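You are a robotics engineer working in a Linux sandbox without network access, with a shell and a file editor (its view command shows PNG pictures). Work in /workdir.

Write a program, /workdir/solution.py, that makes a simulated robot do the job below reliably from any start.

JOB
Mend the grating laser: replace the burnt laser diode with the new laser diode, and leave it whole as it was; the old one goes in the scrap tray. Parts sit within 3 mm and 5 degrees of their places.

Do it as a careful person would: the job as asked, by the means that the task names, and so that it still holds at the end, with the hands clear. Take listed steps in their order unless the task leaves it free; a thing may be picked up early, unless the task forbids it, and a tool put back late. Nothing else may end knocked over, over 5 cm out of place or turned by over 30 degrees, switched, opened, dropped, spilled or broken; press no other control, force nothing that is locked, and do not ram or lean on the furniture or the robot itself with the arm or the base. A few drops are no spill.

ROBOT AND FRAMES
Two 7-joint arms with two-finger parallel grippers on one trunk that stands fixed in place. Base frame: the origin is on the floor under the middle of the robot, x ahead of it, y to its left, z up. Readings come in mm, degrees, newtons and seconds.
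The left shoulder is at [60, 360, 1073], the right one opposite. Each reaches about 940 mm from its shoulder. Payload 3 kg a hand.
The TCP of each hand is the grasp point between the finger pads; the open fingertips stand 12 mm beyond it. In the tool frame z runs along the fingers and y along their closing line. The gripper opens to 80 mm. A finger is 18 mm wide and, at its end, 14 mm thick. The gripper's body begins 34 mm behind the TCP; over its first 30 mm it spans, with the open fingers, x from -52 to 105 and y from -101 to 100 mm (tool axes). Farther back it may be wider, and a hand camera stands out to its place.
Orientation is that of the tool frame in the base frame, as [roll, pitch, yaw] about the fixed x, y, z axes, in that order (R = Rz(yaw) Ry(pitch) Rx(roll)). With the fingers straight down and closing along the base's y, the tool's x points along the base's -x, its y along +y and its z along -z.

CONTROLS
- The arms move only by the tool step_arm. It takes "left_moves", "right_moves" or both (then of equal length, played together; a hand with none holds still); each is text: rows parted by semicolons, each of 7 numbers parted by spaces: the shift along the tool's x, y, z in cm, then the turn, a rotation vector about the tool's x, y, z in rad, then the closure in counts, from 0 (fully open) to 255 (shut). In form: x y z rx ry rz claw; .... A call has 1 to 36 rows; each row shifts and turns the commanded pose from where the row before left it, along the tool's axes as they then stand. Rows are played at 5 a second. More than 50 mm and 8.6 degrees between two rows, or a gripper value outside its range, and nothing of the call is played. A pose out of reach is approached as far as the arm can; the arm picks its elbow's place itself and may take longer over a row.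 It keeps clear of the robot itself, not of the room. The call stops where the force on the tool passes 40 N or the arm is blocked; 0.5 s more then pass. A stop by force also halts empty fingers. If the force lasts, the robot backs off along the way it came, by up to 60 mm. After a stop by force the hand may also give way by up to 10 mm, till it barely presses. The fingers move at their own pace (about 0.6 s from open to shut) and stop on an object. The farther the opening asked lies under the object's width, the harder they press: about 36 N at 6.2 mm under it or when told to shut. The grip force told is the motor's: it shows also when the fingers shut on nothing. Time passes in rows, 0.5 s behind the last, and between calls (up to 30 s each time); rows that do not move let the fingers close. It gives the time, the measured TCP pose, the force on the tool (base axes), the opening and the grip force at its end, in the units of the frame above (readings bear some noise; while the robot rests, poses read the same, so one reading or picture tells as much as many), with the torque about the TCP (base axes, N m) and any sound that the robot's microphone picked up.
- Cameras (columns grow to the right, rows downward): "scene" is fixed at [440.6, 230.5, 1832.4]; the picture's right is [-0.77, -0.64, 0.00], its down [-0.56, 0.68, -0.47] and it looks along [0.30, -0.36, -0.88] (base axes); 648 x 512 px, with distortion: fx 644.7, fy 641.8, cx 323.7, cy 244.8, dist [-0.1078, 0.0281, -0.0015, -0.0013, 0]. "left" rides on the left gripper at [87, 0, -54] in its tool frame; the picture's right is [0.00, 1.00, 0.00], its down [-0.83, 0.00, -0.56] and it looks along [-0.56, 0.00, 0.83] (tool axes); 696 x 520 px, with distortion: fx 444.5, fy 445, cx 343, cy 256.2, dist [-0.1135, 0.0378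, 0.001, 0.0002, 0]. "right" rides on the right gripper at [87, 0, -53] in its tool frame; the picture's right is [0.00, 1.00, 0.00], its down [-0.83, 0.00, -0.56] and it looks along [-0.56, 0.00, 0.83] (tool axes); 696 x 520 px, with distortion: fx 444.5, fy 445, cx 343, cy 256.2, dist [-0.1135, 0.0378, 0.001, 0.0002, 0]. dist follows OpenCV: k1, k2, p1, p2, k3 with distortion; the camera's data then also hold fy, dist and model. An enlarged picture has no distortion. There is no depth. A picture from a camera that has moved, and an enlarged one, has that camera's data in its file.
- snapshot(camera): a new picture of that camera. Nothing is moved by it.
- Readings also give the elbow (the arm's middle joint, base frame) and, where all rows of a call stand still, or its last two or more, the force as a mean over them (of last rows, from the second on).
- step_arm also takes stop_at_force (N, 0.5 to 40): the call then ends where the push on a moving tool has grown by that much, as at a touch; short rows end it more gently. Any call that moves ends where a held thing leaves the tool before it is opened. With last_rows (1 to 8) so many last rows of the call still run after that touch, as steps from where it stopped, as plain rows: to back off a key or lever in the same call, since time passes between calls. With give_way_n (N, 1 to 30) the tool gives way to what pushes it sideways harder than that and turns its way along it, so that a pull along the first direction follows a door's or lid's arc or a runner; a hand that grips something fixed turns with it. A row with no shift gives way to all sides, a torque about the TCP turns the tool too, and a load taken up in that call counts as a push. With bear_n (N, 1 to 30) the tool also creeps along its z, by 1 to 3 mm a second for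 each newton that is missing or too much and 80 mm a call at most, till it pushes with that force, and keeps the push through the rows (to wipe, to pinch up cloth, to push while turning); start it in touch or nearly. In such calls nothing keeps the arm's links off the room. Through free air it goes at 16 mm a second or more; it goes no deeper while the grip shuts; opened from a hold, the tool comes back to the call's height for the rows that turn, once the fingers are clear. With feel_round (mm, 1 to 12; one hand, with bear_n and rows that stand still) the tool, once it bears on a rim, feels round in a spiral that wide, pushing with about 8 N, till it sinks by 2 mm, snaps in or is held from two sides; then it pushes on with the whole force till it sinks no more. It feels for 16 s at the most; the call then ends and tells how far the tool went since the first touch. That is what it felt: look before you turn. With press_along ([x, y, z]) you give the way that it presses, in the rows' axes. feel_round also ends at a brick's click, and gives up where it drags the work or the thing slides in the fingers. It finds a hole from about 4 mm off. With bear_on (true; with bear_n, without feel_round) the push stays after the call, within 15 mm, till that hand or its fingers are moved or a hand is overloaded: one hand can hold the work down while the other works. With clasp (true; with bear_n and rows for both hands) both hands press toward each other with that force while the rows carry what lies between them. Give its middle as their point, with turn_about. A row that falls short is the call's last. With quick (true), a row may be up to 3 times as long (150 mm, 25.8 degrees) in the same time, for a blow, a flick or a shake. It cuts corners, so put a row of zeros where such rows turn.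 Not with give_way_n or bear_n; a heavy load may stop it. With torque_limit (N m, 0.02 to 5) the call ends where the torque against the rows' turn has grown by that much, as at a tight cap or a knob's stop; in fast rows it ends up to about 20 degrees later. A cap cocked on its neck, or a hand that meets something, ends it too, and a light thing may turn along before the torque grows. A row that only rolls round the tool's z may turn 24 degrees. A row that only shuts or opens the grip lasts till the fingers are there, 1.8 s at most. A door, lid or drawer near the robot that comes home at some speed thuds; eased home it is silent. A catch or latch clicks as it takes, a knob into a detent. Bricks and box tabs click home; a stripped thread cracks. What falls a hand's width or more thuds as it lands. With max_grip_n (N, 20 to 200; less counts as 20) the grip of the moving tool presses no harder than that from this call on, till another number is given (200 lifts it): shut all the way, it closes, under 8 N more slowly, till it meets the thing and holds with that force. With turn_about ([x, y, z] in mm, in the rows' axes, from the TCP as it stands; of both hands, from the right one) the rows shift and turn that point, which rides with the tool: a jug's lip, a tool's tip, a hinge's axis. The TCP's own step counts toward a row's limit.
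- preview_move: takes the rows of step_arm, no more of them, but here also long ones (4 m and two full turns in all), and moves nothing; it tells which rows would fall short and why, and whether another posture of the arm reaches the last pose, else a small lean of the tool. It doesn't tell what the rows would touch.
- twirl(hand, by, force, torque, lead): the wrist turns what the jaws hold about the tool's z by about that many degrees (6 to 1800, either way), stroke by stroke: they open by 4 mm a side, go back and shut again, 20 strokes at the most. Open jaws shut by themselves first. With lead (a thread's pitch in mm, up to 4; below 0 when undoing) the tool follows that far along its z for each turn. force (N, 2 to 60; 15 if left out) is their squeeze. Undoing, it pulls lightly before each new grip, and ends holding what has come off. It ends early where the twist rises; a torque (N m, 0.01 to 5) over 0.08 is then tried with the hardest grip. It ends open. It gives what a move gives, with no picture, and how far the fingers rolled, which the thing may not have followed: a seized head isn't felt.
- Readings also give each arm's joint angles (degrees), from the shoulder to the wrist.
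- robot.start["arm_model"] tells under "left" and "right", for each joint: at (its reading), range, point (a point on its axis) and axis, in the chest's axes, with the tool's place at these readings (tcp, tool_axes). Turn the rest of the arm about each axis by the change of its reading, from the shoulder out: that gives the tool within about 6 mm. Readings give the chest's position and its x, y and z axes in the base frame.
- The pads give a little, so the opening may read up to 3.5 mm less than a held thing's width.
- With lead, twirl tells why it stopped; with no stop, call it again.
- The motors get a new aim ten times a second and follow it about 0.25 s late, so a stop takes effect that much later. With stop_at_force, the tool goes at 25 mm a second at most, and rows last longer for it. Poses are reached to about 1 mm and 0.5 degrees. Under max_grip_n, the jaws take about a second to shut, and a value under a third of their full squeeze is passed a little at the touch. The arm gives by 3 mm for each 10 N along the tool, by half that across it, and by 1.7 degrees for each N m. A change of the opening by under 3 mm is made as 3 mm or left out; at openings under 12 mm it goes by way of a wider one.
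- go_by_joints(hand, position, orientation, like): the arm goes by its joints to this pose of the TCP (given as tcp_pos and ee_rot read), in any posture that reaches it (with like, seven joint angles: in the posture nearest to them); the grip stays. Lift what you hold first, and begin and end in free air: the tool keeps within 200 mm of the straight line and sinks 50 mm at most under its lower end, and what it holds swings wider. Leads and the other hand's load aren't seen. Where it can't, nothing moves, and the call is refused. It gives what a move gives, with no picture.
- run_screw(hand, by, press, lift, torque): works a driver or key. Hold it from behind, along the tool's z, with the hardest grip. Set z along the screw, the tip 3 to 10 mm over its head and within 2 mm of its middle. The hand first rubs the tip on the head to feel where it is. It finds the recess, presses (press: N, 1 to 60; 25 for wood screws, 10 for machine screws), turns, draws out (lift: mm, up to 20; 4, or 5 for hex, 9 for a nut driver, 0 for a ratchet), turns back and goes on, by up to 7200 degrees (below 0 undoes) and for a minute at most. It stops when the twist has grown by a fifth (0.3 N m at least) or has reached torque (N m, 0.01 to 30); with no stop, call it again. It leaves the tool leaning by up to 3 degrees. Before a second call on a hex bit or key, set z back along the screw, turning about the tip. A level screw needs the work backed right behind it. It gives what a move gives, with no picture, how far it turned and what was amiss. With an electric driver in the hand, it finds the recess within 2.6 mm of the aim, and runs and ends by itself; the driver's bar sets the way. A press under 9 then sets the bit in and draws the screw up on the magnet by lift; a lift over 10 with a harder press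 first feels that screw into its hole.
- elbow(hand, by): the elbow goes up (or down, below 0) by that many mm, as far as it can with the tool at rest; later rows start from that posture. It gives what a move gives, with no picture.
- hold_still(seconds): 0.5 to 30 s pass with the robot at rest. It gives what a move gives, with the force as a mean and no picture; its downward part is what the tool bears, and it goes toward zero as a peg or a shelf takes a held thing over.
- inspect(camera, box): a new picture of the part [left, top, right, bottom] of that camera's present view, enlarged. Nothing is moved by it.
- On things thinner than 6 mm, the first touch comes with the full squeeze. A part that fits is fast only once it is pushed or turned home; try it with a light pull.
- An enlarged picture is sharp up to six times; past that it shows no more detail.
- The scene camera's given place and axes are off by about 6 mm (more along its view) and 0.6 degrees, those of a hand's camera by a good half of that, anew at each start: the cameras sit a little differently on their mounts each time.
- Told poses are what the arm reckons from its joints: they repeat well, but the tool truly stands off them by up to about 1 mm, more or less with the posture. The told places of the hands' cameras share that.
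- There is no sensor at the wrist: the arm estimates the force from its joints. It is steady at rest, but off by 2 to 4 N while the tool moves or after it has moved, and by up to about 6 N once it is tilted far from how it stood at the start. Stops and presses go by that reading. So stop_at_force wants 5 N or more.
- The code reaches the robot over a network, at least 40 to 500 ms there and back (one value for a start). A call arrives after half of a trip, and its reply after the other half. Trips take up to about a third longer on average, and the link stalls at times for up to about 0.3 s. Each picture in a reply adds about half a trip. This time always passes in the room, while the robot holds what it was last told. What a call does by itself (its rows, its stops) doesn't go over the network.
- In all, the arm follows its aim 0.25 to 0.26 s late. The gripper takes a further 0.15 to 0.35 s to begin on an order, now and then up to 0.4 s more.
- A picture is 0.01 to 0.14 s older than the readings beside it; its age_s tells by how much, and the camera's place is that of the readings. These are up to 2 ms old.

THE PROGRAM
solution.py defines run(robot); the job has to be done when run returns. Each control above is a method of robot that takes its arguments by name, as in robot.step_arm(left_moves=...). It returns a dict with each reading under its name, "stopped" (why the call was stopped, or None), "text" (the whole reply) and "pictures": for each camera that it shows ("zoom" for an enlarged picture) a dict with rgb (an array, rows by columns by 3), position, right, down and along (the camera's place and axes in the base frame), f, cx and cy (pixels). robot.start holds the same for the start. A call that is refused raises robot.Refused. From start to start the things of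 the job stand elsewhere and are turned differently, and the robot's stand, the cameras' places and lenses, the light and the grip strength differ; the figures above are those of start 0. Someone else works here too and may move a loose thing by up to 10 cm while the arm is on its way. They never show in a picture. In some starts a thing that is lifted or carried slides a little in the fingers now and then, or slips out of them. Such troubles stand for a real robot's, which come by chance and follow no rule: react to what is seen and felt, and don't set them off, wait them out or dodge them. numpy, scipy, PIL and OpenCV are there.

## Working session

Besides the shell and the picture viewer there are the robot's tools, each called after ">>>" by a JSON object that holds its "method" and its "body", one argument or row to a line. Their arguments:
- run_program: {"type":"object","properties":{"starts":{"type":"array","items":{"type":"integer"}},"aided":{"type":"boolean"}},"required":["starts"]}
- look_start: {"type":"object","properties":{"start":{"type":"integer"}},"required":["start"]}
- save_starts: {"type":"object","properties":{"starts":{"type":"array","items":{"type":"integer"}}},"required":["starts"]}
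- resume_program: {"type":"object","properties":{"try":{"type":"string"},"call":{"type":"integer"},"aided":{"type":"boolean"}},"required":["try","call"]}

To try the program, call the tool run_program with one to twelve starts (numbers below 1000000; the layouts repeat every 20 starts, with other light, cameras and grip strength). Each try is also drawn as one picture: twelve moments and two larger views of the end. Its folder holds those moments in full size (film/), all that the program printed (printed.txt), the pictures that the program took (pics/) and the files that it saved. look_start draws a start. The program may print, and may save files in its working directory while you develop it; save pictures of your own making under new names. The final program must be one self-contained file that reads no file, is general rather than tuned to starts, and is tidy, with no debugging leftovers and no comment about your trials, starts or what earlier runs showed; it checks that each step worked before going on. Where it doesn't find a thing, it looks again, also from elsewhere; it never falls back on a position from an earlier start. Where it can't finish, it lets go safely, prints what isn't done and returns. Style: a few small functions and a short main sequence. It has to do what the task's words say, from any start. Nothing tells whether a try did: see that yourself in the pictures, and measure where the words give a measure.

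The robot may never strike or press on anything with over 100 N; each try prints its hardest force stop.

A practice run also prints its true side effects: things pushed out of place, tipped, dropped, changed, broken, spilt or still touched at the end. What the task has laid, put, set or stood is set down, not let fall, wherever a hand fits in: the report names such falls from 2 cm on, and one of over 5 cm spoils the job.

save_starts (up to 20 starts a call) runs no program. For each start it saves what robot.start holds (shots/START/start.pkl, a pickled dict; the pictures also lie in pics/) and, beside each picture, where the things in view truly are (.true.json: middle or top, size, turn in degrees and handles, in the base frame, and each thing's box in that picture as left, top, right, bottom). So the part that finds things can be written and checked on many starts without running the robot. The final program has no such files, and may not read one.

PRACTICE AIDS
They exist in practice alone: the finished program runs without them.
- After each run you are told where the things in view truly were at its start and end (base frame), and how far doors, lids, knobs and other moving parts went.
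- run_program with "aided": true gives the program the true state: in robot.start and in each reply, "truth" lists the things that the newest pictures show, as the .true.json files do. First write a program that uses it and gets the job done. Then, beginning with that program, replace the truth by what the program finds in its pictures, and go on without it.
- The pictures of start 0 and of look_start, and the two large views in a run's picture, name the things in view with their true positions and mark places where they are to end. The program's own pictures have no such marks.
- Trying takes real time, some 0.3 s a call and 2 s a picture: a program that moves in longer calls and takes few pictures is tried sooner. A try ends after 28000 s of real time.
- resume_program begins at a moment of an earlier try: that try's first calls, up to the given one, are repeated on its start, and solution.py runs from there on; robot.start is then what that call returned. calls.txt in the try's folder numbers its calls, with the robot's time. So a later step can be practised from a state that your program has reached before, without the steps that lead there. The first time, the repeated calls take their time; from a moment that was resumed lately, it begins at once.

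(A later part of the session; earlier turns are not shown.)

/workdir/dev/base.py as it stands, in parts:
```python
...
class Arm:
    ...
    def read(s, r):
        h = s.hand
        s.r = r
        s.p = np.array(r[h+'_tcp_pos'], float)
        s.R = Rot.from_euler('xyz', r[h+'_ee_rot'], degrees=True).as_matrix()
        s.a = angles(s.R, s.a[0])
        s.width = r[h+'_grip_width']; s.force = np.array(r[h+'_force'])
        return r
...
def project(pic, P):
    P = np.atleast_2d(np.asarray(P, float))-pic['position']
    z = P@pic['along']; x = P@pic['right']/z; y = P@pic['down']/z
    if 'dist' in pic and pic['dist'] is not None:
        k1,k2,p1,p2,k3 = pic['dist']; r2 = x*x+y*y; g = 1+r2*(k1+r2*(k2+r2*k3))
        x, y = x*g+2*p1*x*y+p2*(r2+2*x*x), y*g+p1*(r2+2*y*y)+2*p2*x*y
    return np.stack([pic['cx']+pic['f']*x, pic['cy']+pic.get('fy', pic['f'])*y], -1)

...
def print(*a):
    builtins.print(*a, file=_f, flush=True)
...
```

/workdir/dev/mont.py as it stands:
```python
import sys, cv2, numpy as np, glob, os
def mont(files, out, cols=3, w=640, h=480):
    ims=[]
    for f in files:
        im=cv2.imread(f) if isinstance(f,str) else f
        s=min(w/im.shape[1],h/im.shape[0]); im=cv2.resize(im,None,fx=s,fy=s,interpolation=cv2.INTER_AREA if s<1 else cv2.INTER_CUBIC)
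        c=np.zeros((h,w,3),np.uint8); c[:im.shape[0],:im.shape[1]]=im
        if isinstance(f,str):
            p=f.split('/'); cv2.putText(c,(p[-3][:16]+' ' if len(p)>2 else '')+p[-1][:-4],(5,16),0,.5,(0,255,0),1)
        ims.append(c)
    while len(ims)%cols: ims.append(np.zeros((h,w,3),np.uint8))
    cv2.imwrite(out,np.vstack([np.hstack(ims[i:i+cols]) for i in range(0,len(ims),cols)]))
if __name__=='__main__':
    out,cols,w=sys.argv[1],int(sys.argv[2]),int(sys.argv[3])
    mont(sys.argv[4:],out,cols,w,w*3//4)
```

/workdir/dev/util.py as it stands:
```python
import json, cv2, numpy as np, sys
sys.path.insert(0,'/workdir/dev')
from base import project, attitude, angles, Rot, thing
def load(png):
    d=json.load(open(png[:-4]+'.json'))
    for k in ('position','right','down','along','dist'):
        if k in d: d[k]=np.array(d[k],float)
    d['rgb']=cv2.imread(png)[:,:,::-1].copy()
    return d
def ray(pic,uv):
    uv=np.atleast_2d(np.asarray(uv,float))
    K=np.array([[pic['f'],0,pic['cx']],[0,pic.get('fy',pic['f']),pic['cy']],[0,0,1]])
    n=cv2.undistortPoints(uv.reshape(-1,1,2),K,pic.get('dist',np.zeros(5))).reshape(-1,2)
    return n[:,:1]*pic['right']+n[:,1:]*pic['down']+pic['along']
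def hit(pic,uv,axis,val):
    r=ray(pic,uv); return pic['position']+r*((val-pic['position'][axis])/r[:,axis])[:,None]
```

View /workdir/pics/a.png

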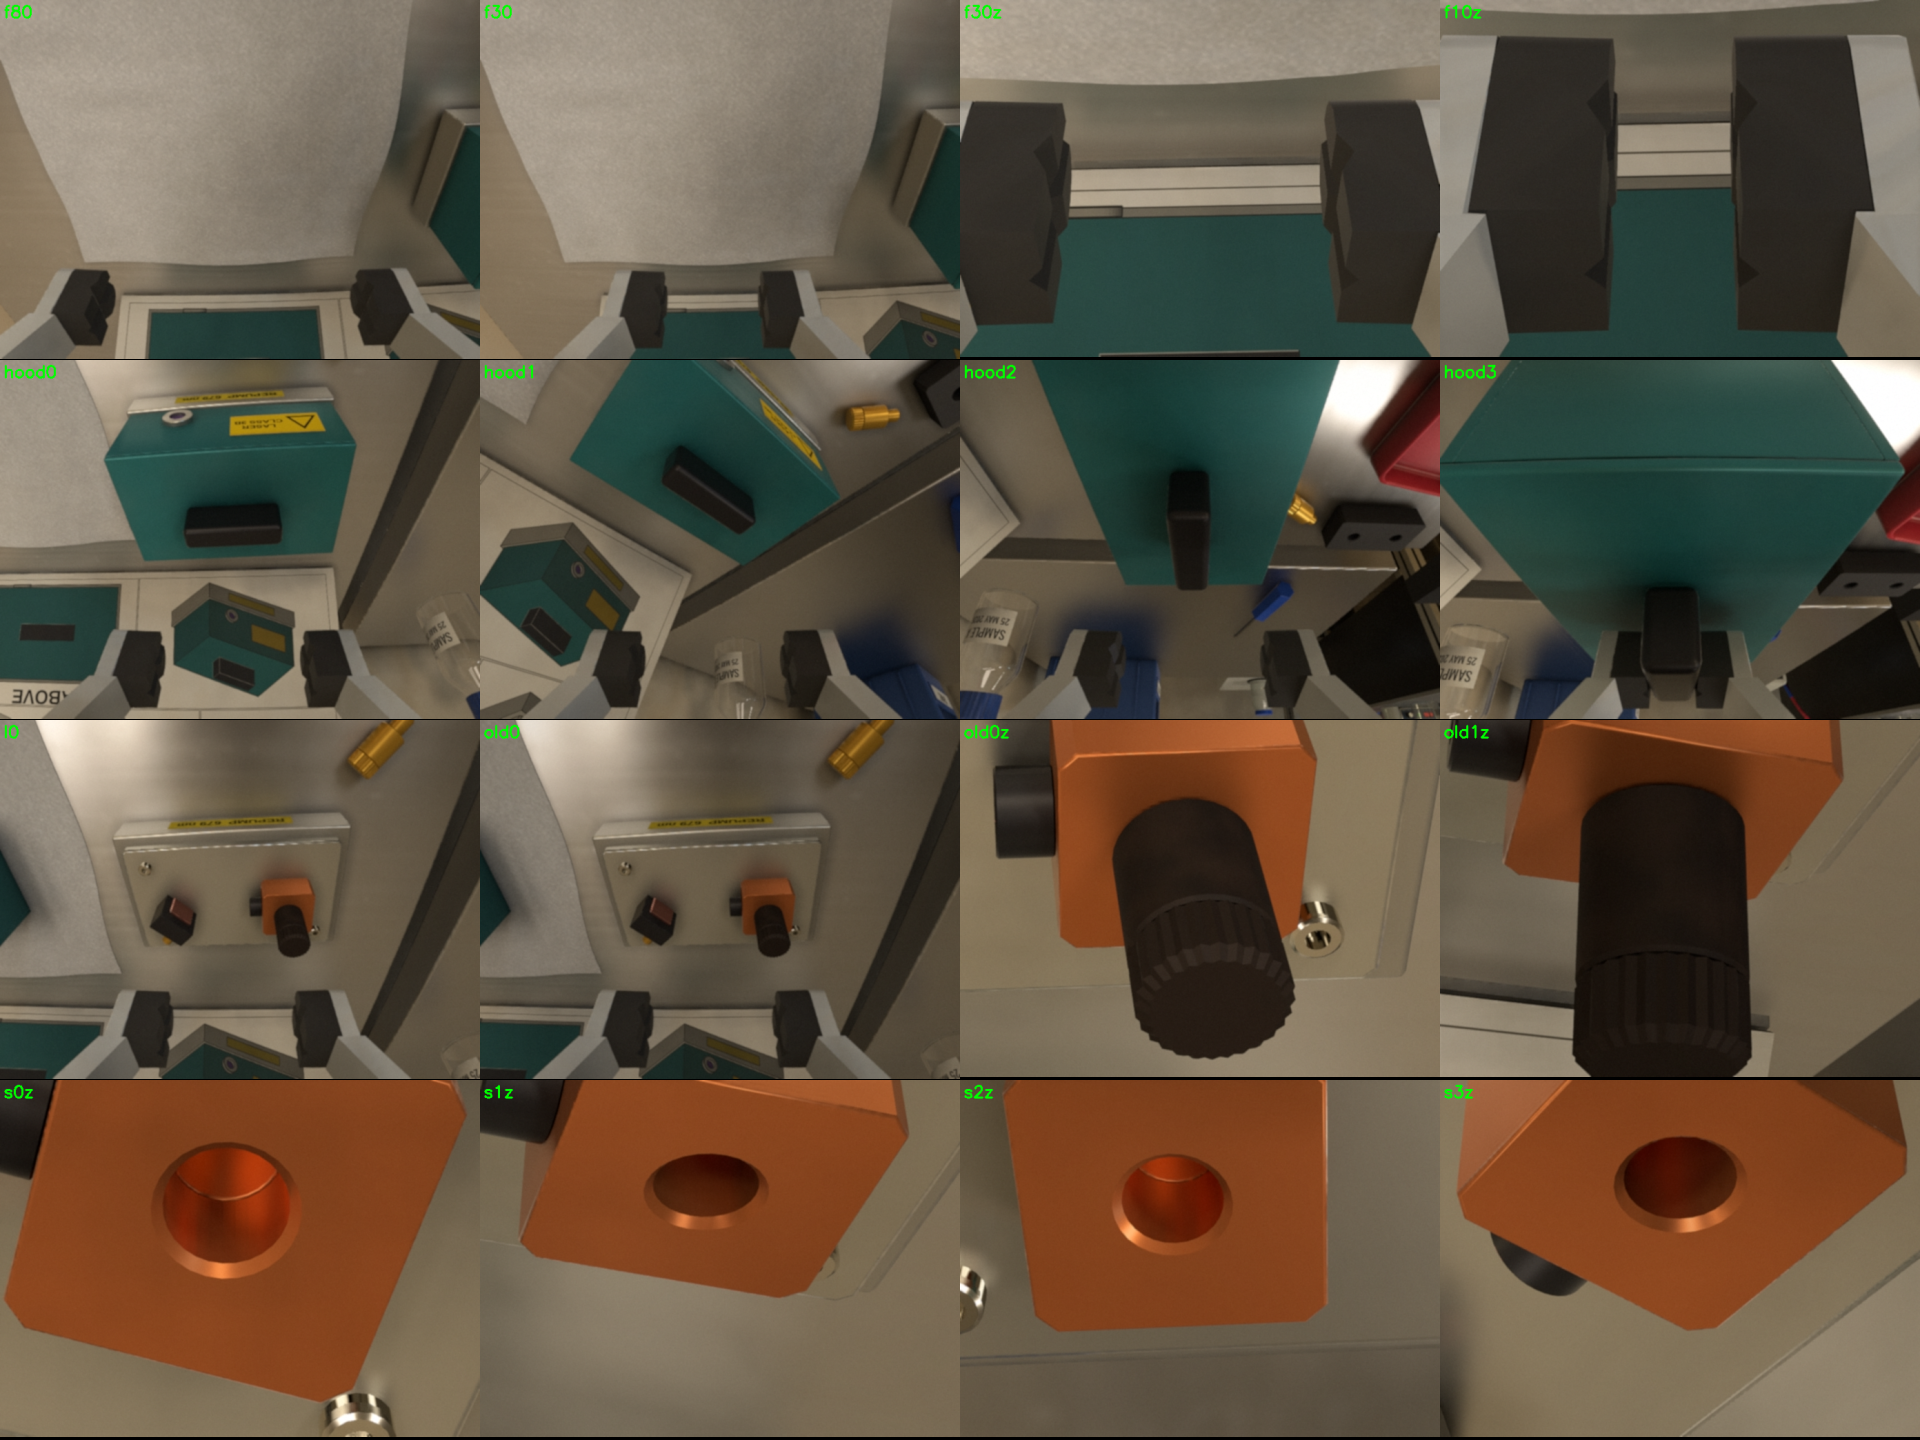

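```bash
cd /workdir; cat > /tmp/e.py <<'E'
import pickle,sys,numpy as np,cv2
sys.path.insert(0,'dev')
from util import *
np.set_printoptions(precision=2,suppress=True,linewidth=200)
for run in ['006_start1','007_start2','007_start5','008_start12']:
    L=pickle.load(open(f'runs/{run}/log.pkl','rb'))
    last=None
    print(run)
    for tag,r in L:
        k,p=list(r['pictures'].items())[0]
        if k!='zoom':
            last=p
            im=np.log(p['rgb']+6.)
            print('  ',tag,k,'med',np.median(im.reshape(-1,3),0),'mean',p['rgb'].mean().round(1),'padL',p['rgb'][395:410].reshape(-1,3).min(0))
        else:
            H,W=p['rgb'].shape[:2]
            g=np.stack(np.meshgrid(np.arange(10,W-10,8),np.arange(10,H-10,8)),-1).reshape(-1,2)
            P=p['position']+ray(p,g)*100
            uv=project(last,P).round().astype(int).clip(0,[695,519])
            a=last['rgb'][uv[:,1],uv[:,0]].mean(0); b=p['rgb'][g[:,1],g[:,0]].mean(0)
            print('     ',tag,p['rgb'].shape,'f',round(p['f']),p['cx'],p['cy'],a,b,b/a, np.dot(p['along'],last['along']))
E
python3 /tmp/e.py
```

```text
006_start1
   f80 right med [4.93 4.84 4.71] mean 111.9 padL [15 26 23]
   f30 right med [4.92 4.82 4.68] mean 110.5 padL [15 31 26]
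      f30z (517, 696, 3) f 1202 356.7 -227.3 [75.   76.14 66.44] [88.49 90.04 79.09] [1.18 1.18 1.19] 1.00003714
   f10 right med [4.8  4.69 4.55] mean 97.4 padL [12 26 22]
      f10z (517, 696, 3) f 1594 359.4 -443.4 [58.   57.3  49.88] [73.59 72.86 63.93] [1.27 1.27 1.28] 1.00003714
   hood0 right med [4.66 4.55 4.34] mean 87.6 padL [25 24 20]
   hood1 right med [4.3  4.3  4.14] mean 68.7 padL [20 21 15]
   hood2 right med [4.11 4.22 4.08] mean 63.5 padL [6 4 0]
   hood3 right med [3.81 4.29 4.16] mean 61.4 padL [9 8 4]
   l0 right med [4.68 4.56 4.36] mean 92.9 padL [31 28 22]
   old0 right med [4.56 4.45 4.25] mean 82.6 padL [28 23 19]
      old0z (517, 696, 3) f 2157 -41.6 60.1 [73.33 55.89 39.65] [107.77  83.02  59.91] [1.47 1.49 1.51] 0.99996014
   old1 right med [4.64 4.51 4.3 ] mean 81.7 padL [17 12  9]
      old1z (517, 696, 3) f 1689 371.1 330.7 [76.24 59.04 43.23] [84.59 65.66 48.25] [1.11 1.11 1.12] 0.9998864
   old2 right med [4.58 4.45 4.22] mean 74.1 padL [4 2 0]
      old2z (517, 696, 3) f 1229 351.0 -107.4 [60.08 47.29 35.88] [70.5  55.71 42.55] [1.17 1.18 1.19] 0.9999284700000001
   old3 right med [4.57 4.44 4.23] mean 74.5 padL [4 2 0]
      old3z (517, 696, 3) f 1232 362.5 -88.1 [63.58 56.04 44.29] [76.76 67.84 53.91] [1.21 1.21 1.22] 1.0000712999999999
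   s0 right med [4.57 4.44 4.25] mean 74.7 padL [22 19 15]
      s0z (517, 696, 3) f 2172 343.1 498.4 [98.39 58.9  33.32] [128.08  77.44  44.86] [1.3  1.31 1.35] 0.9999881599999999
   s1 right med [4.64 4.51 4.29] mean 83.1 padL [25 23 16]
      s1z (517, 696, 3) f 2150 264.3 -173.1 [101.4   73.77  51.52] [122.71  89.45  62.85] [1.21 1.21 1.22] 0.9998421000000001
   s2 right med [4.56 4.44 4.23] mean 82.6 padL [27 24 16]
      s2z (517, 696, 3) f 2183 347.9 237.3 [93.5  63.63 42.16] [113.05  77.14  51.59] [1.21 1.21 1.22] 1.0001036300000001
   s3 right med [4.71 4.58 4.38] mean 97.0 padL [10 14 12]
      s3z (517, 696, 3) f 2179 253.7 168.2 [112.44  77.81  51.96] [127.78  88.95  59.51] [1.14 1.14 1.15] 0.9998839299999999
   n0 right med [4.47 4.32 4.08] mean 68.8 padL [18 16  8]
      n0z (517, 696, 3) f 2183 363.0 252.1 [83.36 72.91 57.37] [104.78  91.72  72.54] [1.26 1.26 1.26] 0.99993398
   n1 right med [4.53 4.37 4.14] mean 75.0 padL [6 3 0]
      n1z (517, 696, 3) f 2183 357.7 232.5 [119.85 105.69  85.59] [149.44 132.51 107.76] [1.25 1.25 1.26] 0.9999294700000001
007_start2
   hood0 right med [4.72 4.58 4.39] mean 91.2 padL [25 19 10]
   hood2 right med [4.38 4.3  4.17] mean 72.4 padL [21 21 15]
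   hood3 right med [3.83 4.36 4.23] mean 65.8 padL [7 5 2]
   l0 right med [4.79 4.66 4.48] mean 95.1 padL [23 24 18]
   old0 right med [4.82 4.69 4.51] mean 98.7 padL [25 27 19]
      old0z (517, 696, 3) f 2168 46.4 178.2 [95.66 75.3  57.74] [108.83  85.73  65.52] [1.14 1.14 1.13] 0.99998973
007_start5
   hood0 right med [4.94 4.81 4.62] mean 117.3 padL [36 34 26]
   hood2 right med [4.54 4.57 4.45] mean 89.6 padL [22 18 10]
   hood3 right med [4.01 4.52 4.43] mean 77.4 padL [7 8 3]
   l0 right med [5.12 4.99 4.79] mean 138.0 padL [45 41 33]
   old0 right med [5.09 4.96 4.76] mean 134.0 padL [43 39 31]
      old0z (517, 696, 3) f 2159 -51.5 361.1 [128.78  98.07  71.66] [132.9  101.55  74.38] [1.03 1.04 1.04] 1.00007352
008_start12
   hood0 right med [4.63 4.53 4.32] mean 87.1 padL [18 15  6]
   hood2 right med [4.26 4.36 4.19] mean 74.4 padL [9 7 0]
   hood3 right med [3.61 4.11 3.99] mean 51.2 padL [4 3 0]
   sc scene med [4.68 4.54 4.3 ] mean 94.2 padL [30 23 13]
   under left med [5.09 5.   4.74] mean 116.3 padL [7 5 3]
      underz (517, 696, 3) f 1162 353.4 260.6 [87.12 89.37 72.46] [94.   97.03 78.96] [1.08 1.09 1.09] 0.9999546100000001
   l0 right med [4.84 4.74 4.51] mean 106.4 padL [24 23 13]
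```

```bash
cd /workdir; python3 dev/mont.py pics/a.png 5 384 $(for s in 0 1 2 3 4 5 6 7 8 9; do echo shots/$s/pics/000_left.png shots/$s/pics/000_right.png; done)
```

```text
(no output)
```

View /workdir/pics/a.png

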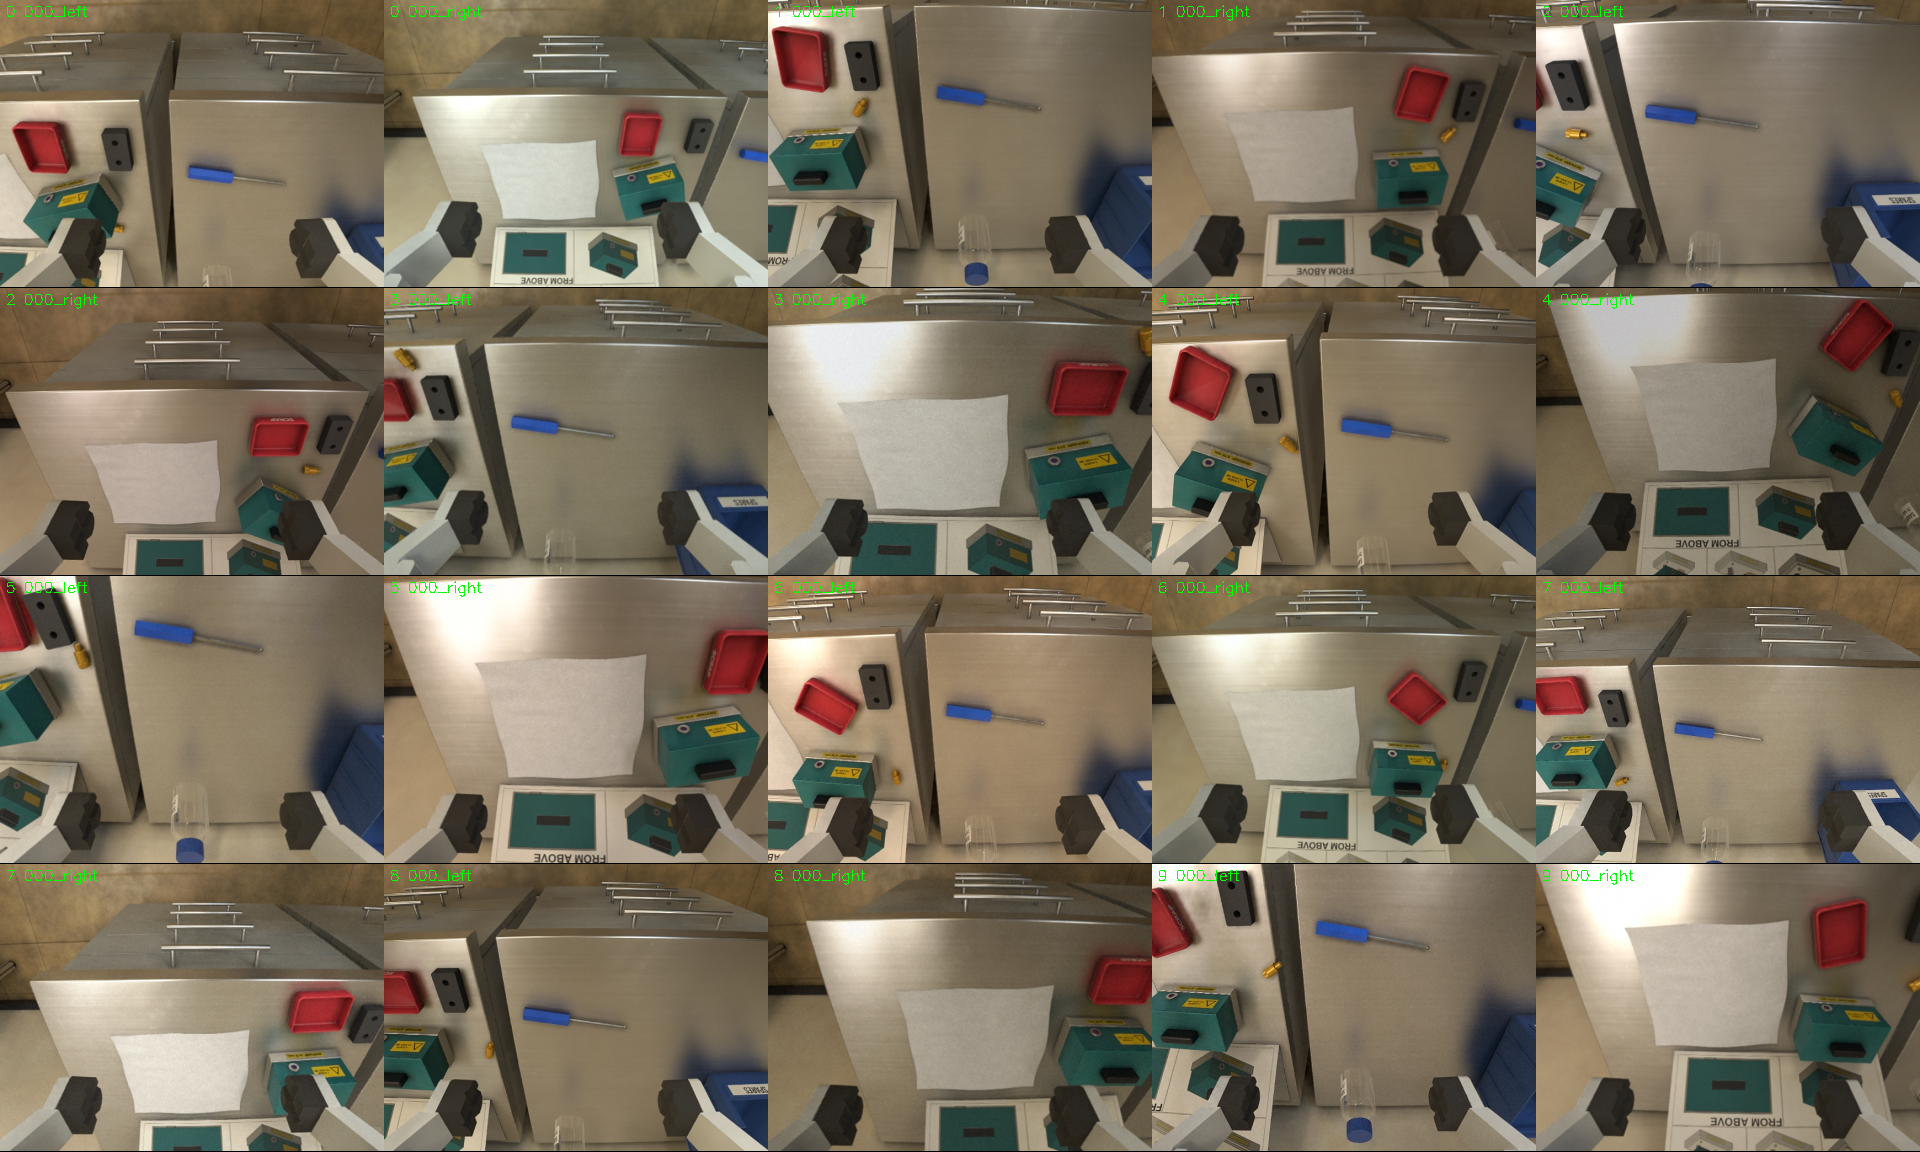

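```bash
mkdir -p /workdir/src; cd /workdir; cat > src/a_vision.py <<'E'
import cv2
import numpy as np
from scipy.optimize import least_squares
from scipy.spatial.transform import Rotation

UP = np.array([0., 0., 1.])


def pose(place=(0, 0, 0), yaw=0, pitch=0, roll=0):
    T = np.eye(4)
    T[:3, :3] = Rotation.from_euler('ZYX', [yaw, pitch, roll], degrees=True).as_matrix()
    T[:3, 3] = place
    return T


def apply(T, points):
    return np.asarray(points, float) @ T[:3, :3].T + T[:3, 3]


def grid(*axes):
    return np.stack(np.meshgrid(*axes, indexing='ij'), -1).reshape(-1, len(axes)).astype(float)


def prism(x, y, z, cut=0.):
    """Corners of a box whose upright edges are chamfered by `cut`."""
    inset = np.array([cut, -cut])
    return np.vstack([grid(x + inset, y, z), grid(x, y + inset, z)])


def cylinder(radius, z):
    angle, height = grid(np.arange(32) * np.pi / 16, z).T
    return np.stack([radius * np.cos(angle), radius * np.sin(angle), height], 1)


COLOURS = {
    'teal': ((-9, -.3), (-.3, .6), (-9, 9)),
    'red': ((.55, 9), (-.15, 9), (-9, 9)),
    'copper': ((.33, 9), (-9, -.2), (-9, 9)),
    'brass': ((.1, .5), (-9, -.35), (-9, 9)),
    'black': ((-.3, .35), (-.4, .4), (-9, -.45)),
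}


class Picture:
    def __init__(self, data, white=None, shift=0):
        self.K = np.array([[data['f'], 0, data['cx']], [0, data.get('fy', data['f']), data['cy']], [0, 0, 1]])
        self.axes = np.array([data['right'], data['down'], data['along']])
        self.place = data['position'] + shift
        self.rgb = cv2.undistort(data['rgb'], self.K, np.array(data.get('dist', [0.] * 5))).astype(np.float32)
        self.size = np.array(self.rgb.shape[1::-1])
        log = np.log(cv2.GaussianBlur(self.rgb, (0, 0), .8) + 6)
        self.tone = np.stack([log[..., 0] - log[..., 1], log[..., 2] - log[..., 1], log.mean(2)], -1)
        self.white = np.median(self.tone, (0, 1)) if white is None else white
        self.masks = {}

    def project(self, points):
        v = (points - self.place) @ self.axes.T @ self.K.T
        return v[..., :2] / np.maximum(v[..., 2:], 1)

    def rays(self, uv):
        return np.insert(np.asarray(uv, float), 2, 1, -1) @ np.linalg.inv(self.K).T @ self.axes

    def hit(self, uv, height):
        ray = self.rays(uv)
        return self.place + ray * (height - self.place[2]) / np.minimum(ray[..., 2:], -1e-3)

    def mask(self, colour):
        if colour not in self.masks:
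            low, high = np.transpose(COLOURS[colour]) + self.white
            self.masks[colour] = ((self.tone > low) & (self.tone < high)).all(2).astype(np.float32)
        return self.masks[colour]


def sample(image, uv):
    return cv2.remap(image, uv.astype(np.float32), None, cv2.INTER_LINEAR, borderMode=cv2.BORDER_REPLICATE)


def outline(pic, model, T):
    """Yield colour, model points and outward picture normals along each part's silhouette."""
    pixels = [pic.project(apply(T, points)).astype(np.float32) for _, points in model]
    hulls = [cv2.convexHull(uv, returnPoints=False)[:, 0] for uv in pixels]
    for i, (colour, points) in enumerate(model):
        ring = np.append(hulls[i], hulls[i][0])
        step = np.diff(pixels[i][ring], axis=0)
        length = np.append(0, np.linalg.norm(step, axis=1).cumsum())
        at = np.linspace(0, length[-1], int(np.clip(length[-1] / 3, 8, 200)), endpoint=False) + .1
        edge = np.clip(np.searchsorted(length, at) - 1, 0, len(step) - 1)
        own = np.stack([np.interp(at, length, c) for c in points[ring].T], 1)
        normal = step[edge][:, ::-1] * [1, -1] / np.maximum(np.diff(length)[edge, None], 1e-6)
        uv = pic.project(apply(T, own))
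        keep = ((uv > 4) & (uv < pic.size - 5)).all(1)
        for j, (other, _) in enumerate(model):
            if j != i and other == colour:
                keep &= [cv2.pointPolygonTest(pixels[j][hulls[j]], tuple(q), False) < 0 for q in uv + 3 * normal]
        if keep.any():
            yield colour, own[keep], normal[keep]


def match(pic, model, T, reach):
    """Seek each outline point's colour edge within `reach` pixels; rows are point, pixel, normal."""
    rows, count = [np.zeros((0, 7))], 0
    offsets = np.arange(-reach - 4, reach + 5)
    for colour, own, normal in outline(pic, model, T):
        lines = pic.project(apply(T, own))[:, None] + offsets[:, None] * normal[:, None]
        rgb, inside = sample(pic.rgb, lines), sample(pic.mask(colour), lines)
        slope = np.linalg.norm(rgb[:, 2:] - rgb[:, :-2], axis=2)
        leaves = (inside[:, 1:-7] + inside[:, 2:-6] - inside[:, 7:-1] - inside[:, 8:]) / 2
        best = np.argmax(slope[:, 3:-3] * (leaves > .4) / (1 + np.abs(offsets[4:-4]) / reach), 1)
        found = leaves[np.arange(len(own)), best] > .4
        weight = np.take_along_axis(slope, best[:, None] + np.arange(1, 6), 1) ** 2 + 1e-6
        pixel = lines[np.arange(len(own)), best + 4] + normal * (weight @ np.arange(-2, 3) / weight.sum(1))[:, None]
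        rows.append(np.hstack([own, pixel, normal])[found])
        count += len(own)
    return np.vstack(rows), count


def fit(pic, model, T, free, reach=6.):
    """Refine the free motions of T (along and about the base axes); give it and its share of matched outline."""
    def nudged(q):
        motion = np.zeros(6)
        motion[list(free)] = q
        N = pose(T[:3, 3] + motion[:3], *motion[:2:-1])
        N[:3, :3] = N[:3, :3] @ T[:3, :3]
        return N

    def misses(q):
        return ((pic.project(apply(nudged(q), rows[:, :3])) - rows[:, 3:5]) * rows[:, 5:]).sum(1)

    scale = pic.K[0, 0] / np.linalg.norm(T[:3, 3] - pic.place)
    for mm in np.geomspace(reach, .6, 6):
        rows, count = match(pic, model, T, int(mm * scale + 3))
        if len(rows) < 12:
            return T, 0
        best = least_squares(lambda q: np.append(misses(q), .05 * q), np.zeros(len(free)),
                             loss='cauchy', f_scale=.5 + mm * scale / 6, max_nfev=15)
        T = nudged(best.x)
    return T, np.sum(np.abs(best.fun[:len(rows)]) < 1 + .25 * scale) / count
E
cat > dev/vis.py <<'E'
import sys, pickle, glob, json
exec(open('/workdir/src/a_vision.py').read())
sys.path.insert(0,'/workdir/dev')
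from mont import mont
np.set_printoptions(precision=2,suppress=True,linewidth=200)
CAM=np.array([[0,1,0],[-.8274,0,-.5616],[-.5616,0,.8274]])
def tool_of(r,h):
    T=np.eye(4); T[:3,:3]=Rotation.from_euler('xyz',r[h+'_ee_rot'],degrees=True).as_matrix(); T[:3,3]=r[h+'_tcp_pos']; return T
def draw(pic,model,T,crop=None,up=1,gain=1.3,reach=3):
    im=np.clip(pic.rgb[:,:,::-1]*gain,0,255).astype(np.uint8).copy()
    im=cv2.resize(im,None,fx=up,fy=up,interpolation=cv2.INTER_CUBIC)
    f=lambda q:tuple(np.round((q+.5)*up-.5).astype(int))
    allp=[]
    for c,own,n in outline(pic,model,T):
        for q in pic.project(apply(T,own)): cv2.circle(im,f(q),1,(0,255,0),-1); allp.append(f(q))
    for row in match(pic,model,T,reach)[0]: cv2.circle(im,f(row[3:5]),1,(255,0,255),-1)
    if crop and allp:
        a=np.maximum(np.min(allp,0)-crop,0); b=np.max(allp,0)+crop; im=im[a[1]:b[1],a[0]:b[0]]
    return im
def thing(r,name):
    for x in r['truth']:
        if x['name']==name: return x
E
cat > /tmp/p.py <<'E'
exec(open('dev/vis.py').read())
def pads(w,s=(9,12,-6,0,10,12)):
    a,zt,zb,i,o1,o2=s
    P=np.vstack([grid([-a,a],[w/2+i,w/2+o1],[zt]),grid([-a,a],[w/2+i,w/2+o2],[zb])])
    return [('black',P),('black',P*[1,-1,1])]
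ims=[]
for s in range(0,6):
  st=pickle.load(open(f'shots/{s}/start.pkl','rb'))
  for h in ['right']:
    pic=Picture(st['pictures'][h]); T0=tool_of(st,h); m=pads(st[h+'_grip_width'])
    T,q=fit(pic,m,T0,(0,1,2),8)
    print(s,h,T0[:3,:3].T@(T0[:3,3]-T[:3,3]),round(q,2))
    im=draw(pic,m,T,up=4); ims.append(im[4*340:,4*50:4*230]); ims.append(im[4*340:,4*460:4*640])
mont(ims,'pics/a.png',4,480,480)
E
python3 /tmp/p.py
```

```text
0 right [-0.07  1.64 -7.48] 0.24
1 right [-0.36 -0.94  1.8 ] 0.29
2 right [ 0.04  2.56 -0.21] 0.28
3 right [ 1.28 -1.43 -2.93] 0.3
4 right [ 0.6  -0.9  -3.96] 0.3
5 right [ 3.18 -1.91  0.81] 0.25
```

View /workdir/pics/a.png

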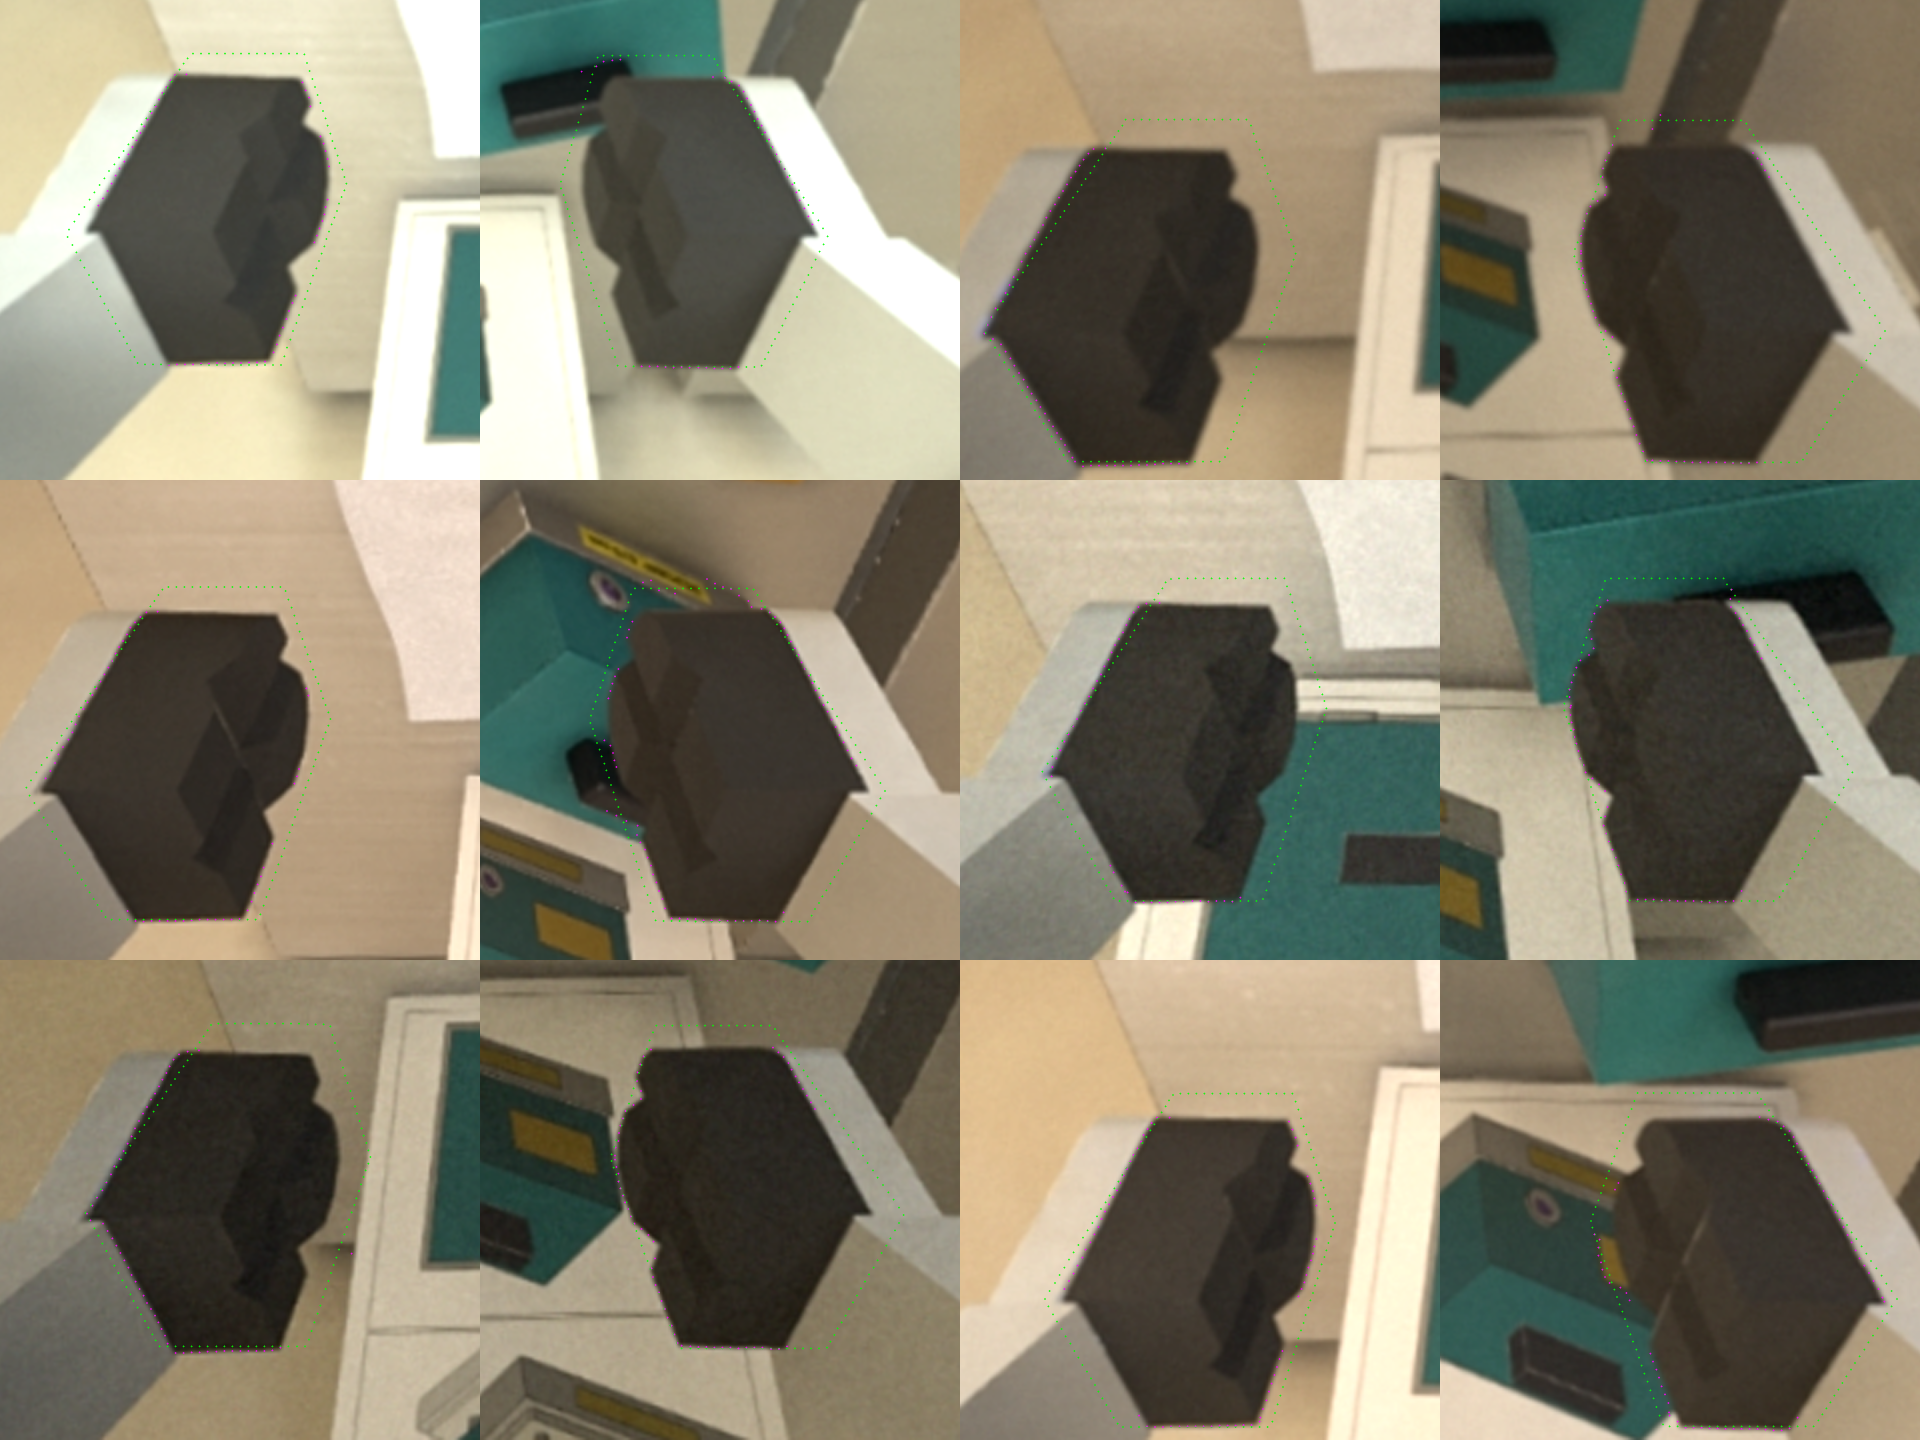

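```bash
cd /workdir; cat > /tmp/p.py <<'E'
exec(open('dev/vis.py').read())
def padpts(w,s):
    # y offsets from the opening's half; x,z
    P=np.array([[8.7,s[0],s[1]],[8.7,s[2],s[1]],[8.7,s[3],s[4]],[-8.7,s[5],s[6]],[-8.7,s[7],s[6]],[-6,s[8],s[9]],[-2,s[10],s[11]]])
    return P+[0,w/2,0]
def pads(w,s):
    P=padpts(w,s); return [('black',P),('black',P*[1,-1,1])]
s=np.array([.8,10,10,11.3,-6,.8,-6,10.5,.0,8,0,11.])
D=[]
for k in range(20):
  st=pickle.load(open(f'shots/{k}/start.pkl','rb'))
  for h in ['left','right']:
    D.append([Picture(st['pictures'][h]),tool_of(st,h),st[h+'_grip_width'],None])
print([d[2] for d in D])
def bary(own,P):
    # weights of own over the hull segments
    W=np.zeros((len(own),len(P))); best=np.full(len(own),9e9)
    for i in range(len(P)):
        for j in range(i):
            d=P[j]-P[i]; 
            if d@d<1e-6: continue
            t=np.clip((own-P[i])@d/(d@d),0,1); e=np.linalg.norm(own-P[i]-t[:,None]*d,axis=1)
            b=e<best-1e-6; best[b]=e[b]; W[b]=0; W[b,i]=1-t[b]; W[b,j]=t[b]
    return W
for it in range(6):
    M=[]
    for d in D:
        pic,T0,w,T=d
        T,q=fit(pic,pads(w,s),T0 if T is None else T,(0,1,2),8 if it<3 else 2); d[3]=T
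        rows,_=match(pic,pads(w,s),T,5)
        sg=np.sign(rows[:,1]); own=rows[:,:3].copy(); own[:,1]*=sg
        M.append((rows,sg,bary(own,padpts(w,s)),q))
    off=np.array([d[1][:3,:3].T@(d[1][:3,3]-d[3][:3,3]) for d in D])
    def res(x):
        out=[]; o=x[12:].reshape(-1,3)
        for d,(rows,sg,W,q),oo in zip(D,M,o):
            P=W@padpts(d[2],x[:12]); P[:,1]*=sg
            out.append(((d[0].project(apply(d[1],P-oo))-rows[:,3:5])*rows[:,5:]).sum(1))
        return np.concatenate(out+[np.repeat(o.mean(0)[[0,2]]*3,50),(x[:12]-s)*.3])
    r=least_squares(res,np.append(s,off),loss='cauchy',f_scale=.7,max_nfev=8)
    s=r.x[:12]; off=r.x[12:].reshape(-1,3)
    for d,o in zip(D,off): d[3]=d[1]@pose(-o)
    print(it,s,off.mean(0),off.std(0),np.mean([m[3] for m in M]).round(2),np.min([m[3] for m in M]).round(2))
print(off.reshape(20,6))
ims=[]
for d in D[:12:2]:
    im=draw(d[0],pads(d[2],s),d[3],up=4); ims.append(im[4*340:,4*50:4*230]); ims.append(im[4*340:,4*460:4*640])
mont(ims,'pics/a.png',4,400,400)
E
time python3 /tmp/p.py
```

```text
[79.9, 79.9, 80.0, 80.0, 80.0, 80.0, 80.0, 80.0, 80.0, 80.0, 79.9, 79.9, 80.0, 80.0, 80.0, 80.0, 80.1, 80.1, 79.9, 79.9, 80.0, 80.0, 80.0, 80.0, 79.9, 79.9, 80.0, 80.0, 80.0, 80.0, 80.0, 80.0, 80.0, 80.0, 79.9, 79.9, 80.1, 80.1, 80.0, 80.0]
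0 [ 0.2   9.77 10.9  10.76 -5.13  0.92 -6.06  9.44 -0.12  7.99  0.09 10.56] [ 2.55 -0.36 -2.61] [2.58 2.02 3.69] 0.64 0.51
1 [-1.54  8.57  9.15  9.25 -5.48 -0.18 -6.47  8.17 -1.2   7.27 -1.42  8.93] [-0.08 -0.35 -1.58] [2.54 1.97 3.61] 0.88 0.68
2 [-1.51 10.19  9.2   9.3  -3.83 -0.15 -4.87  8.21 -1.17  8.83 -1.5  10.34] [-0.   -0.35 -0.  ] [2.54 1.97 3.62] 0.88 0.68
3 [-1.51 10.19  9.2   9.3  -3.83 -0.15 -4.86  8.21 -1.17  8.76 -1.54 10.26] [-0.   -0.35  0.  ] [2.54 1.97 3.61] 0.88 0.68
4 [-1.5  10.19  9.2   9.3  -3.83 -0.15 -4.86  8.21 -1.17  8.67 -1.56 10.23] [-0.   -0.35  0.  ] [2.54 1.97 3.61] 0.88 0.68
5 [-1.49 10.19  9.2   9.3  -3.83 -0.15 -4.87  8.21 -1.18  8.59 -1.58 10.2 ] [-0.   -0.35  0.  ] [2.54 1.97 3.62] 0.88 0.68
[[-0.81 -3.7   3.01 -2.92  1.28 -4.57]
 [ 1.84  0.11 -0.17 -3.05  0.29  4.6 ]
 [ 0.02 -2.81 -3.38 -2.69  2.61  2.46]
 [ 1.14  0.29 -7.45 -1.09 -0.47 -0.38]
 [ 4.39 -1.37 -8.72 -1.85  0.22 -1.17]
 [ 1.86 -0.05  0.46  0.28 -1.96  3.64]
 [ 1.17 -2.78  2.78 -3.28  2.    1.08]
 [-3.89 -1.01  3.38  0.4  -2.32  0.37]
 [ 3.25  1.8  -0.96  0.06  1.17  5.67]
 [ 4.62 -1.25 -4.76 -0.29  0.29  1.26]
 [ 0.77 -0.14 -0.86  2.67 -0.6  -2.64]
 [-1.86 -1.1  -2.83  2.64  1.18 -1.88]
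 [-2.1  -0.93  2.4   0.51  4.77  1.23]
 [ 5.95  0.49 -2.34 -2.87 -3.04  5.95]
 [-0.34 -1.09 -1.3   0.17 -2.45  0.4 ]
 [-2.18 -1.42  0.11  5.89  4.9  -7.64]
 [-3.41 -2.75  1.98 -2.26 -1.82  3.37]
 [ 1.77  0.59 -2.72 -1.04 -1.34  6.84]
 [-2.06 -0.08  3.69  1.86 -1.53 -3.86]
 [-1.2   2.72  1.43 -2.07 -2.76  1.56]]
real	0m18.309s
user	0m25.800s
sys	0m0.742s
```

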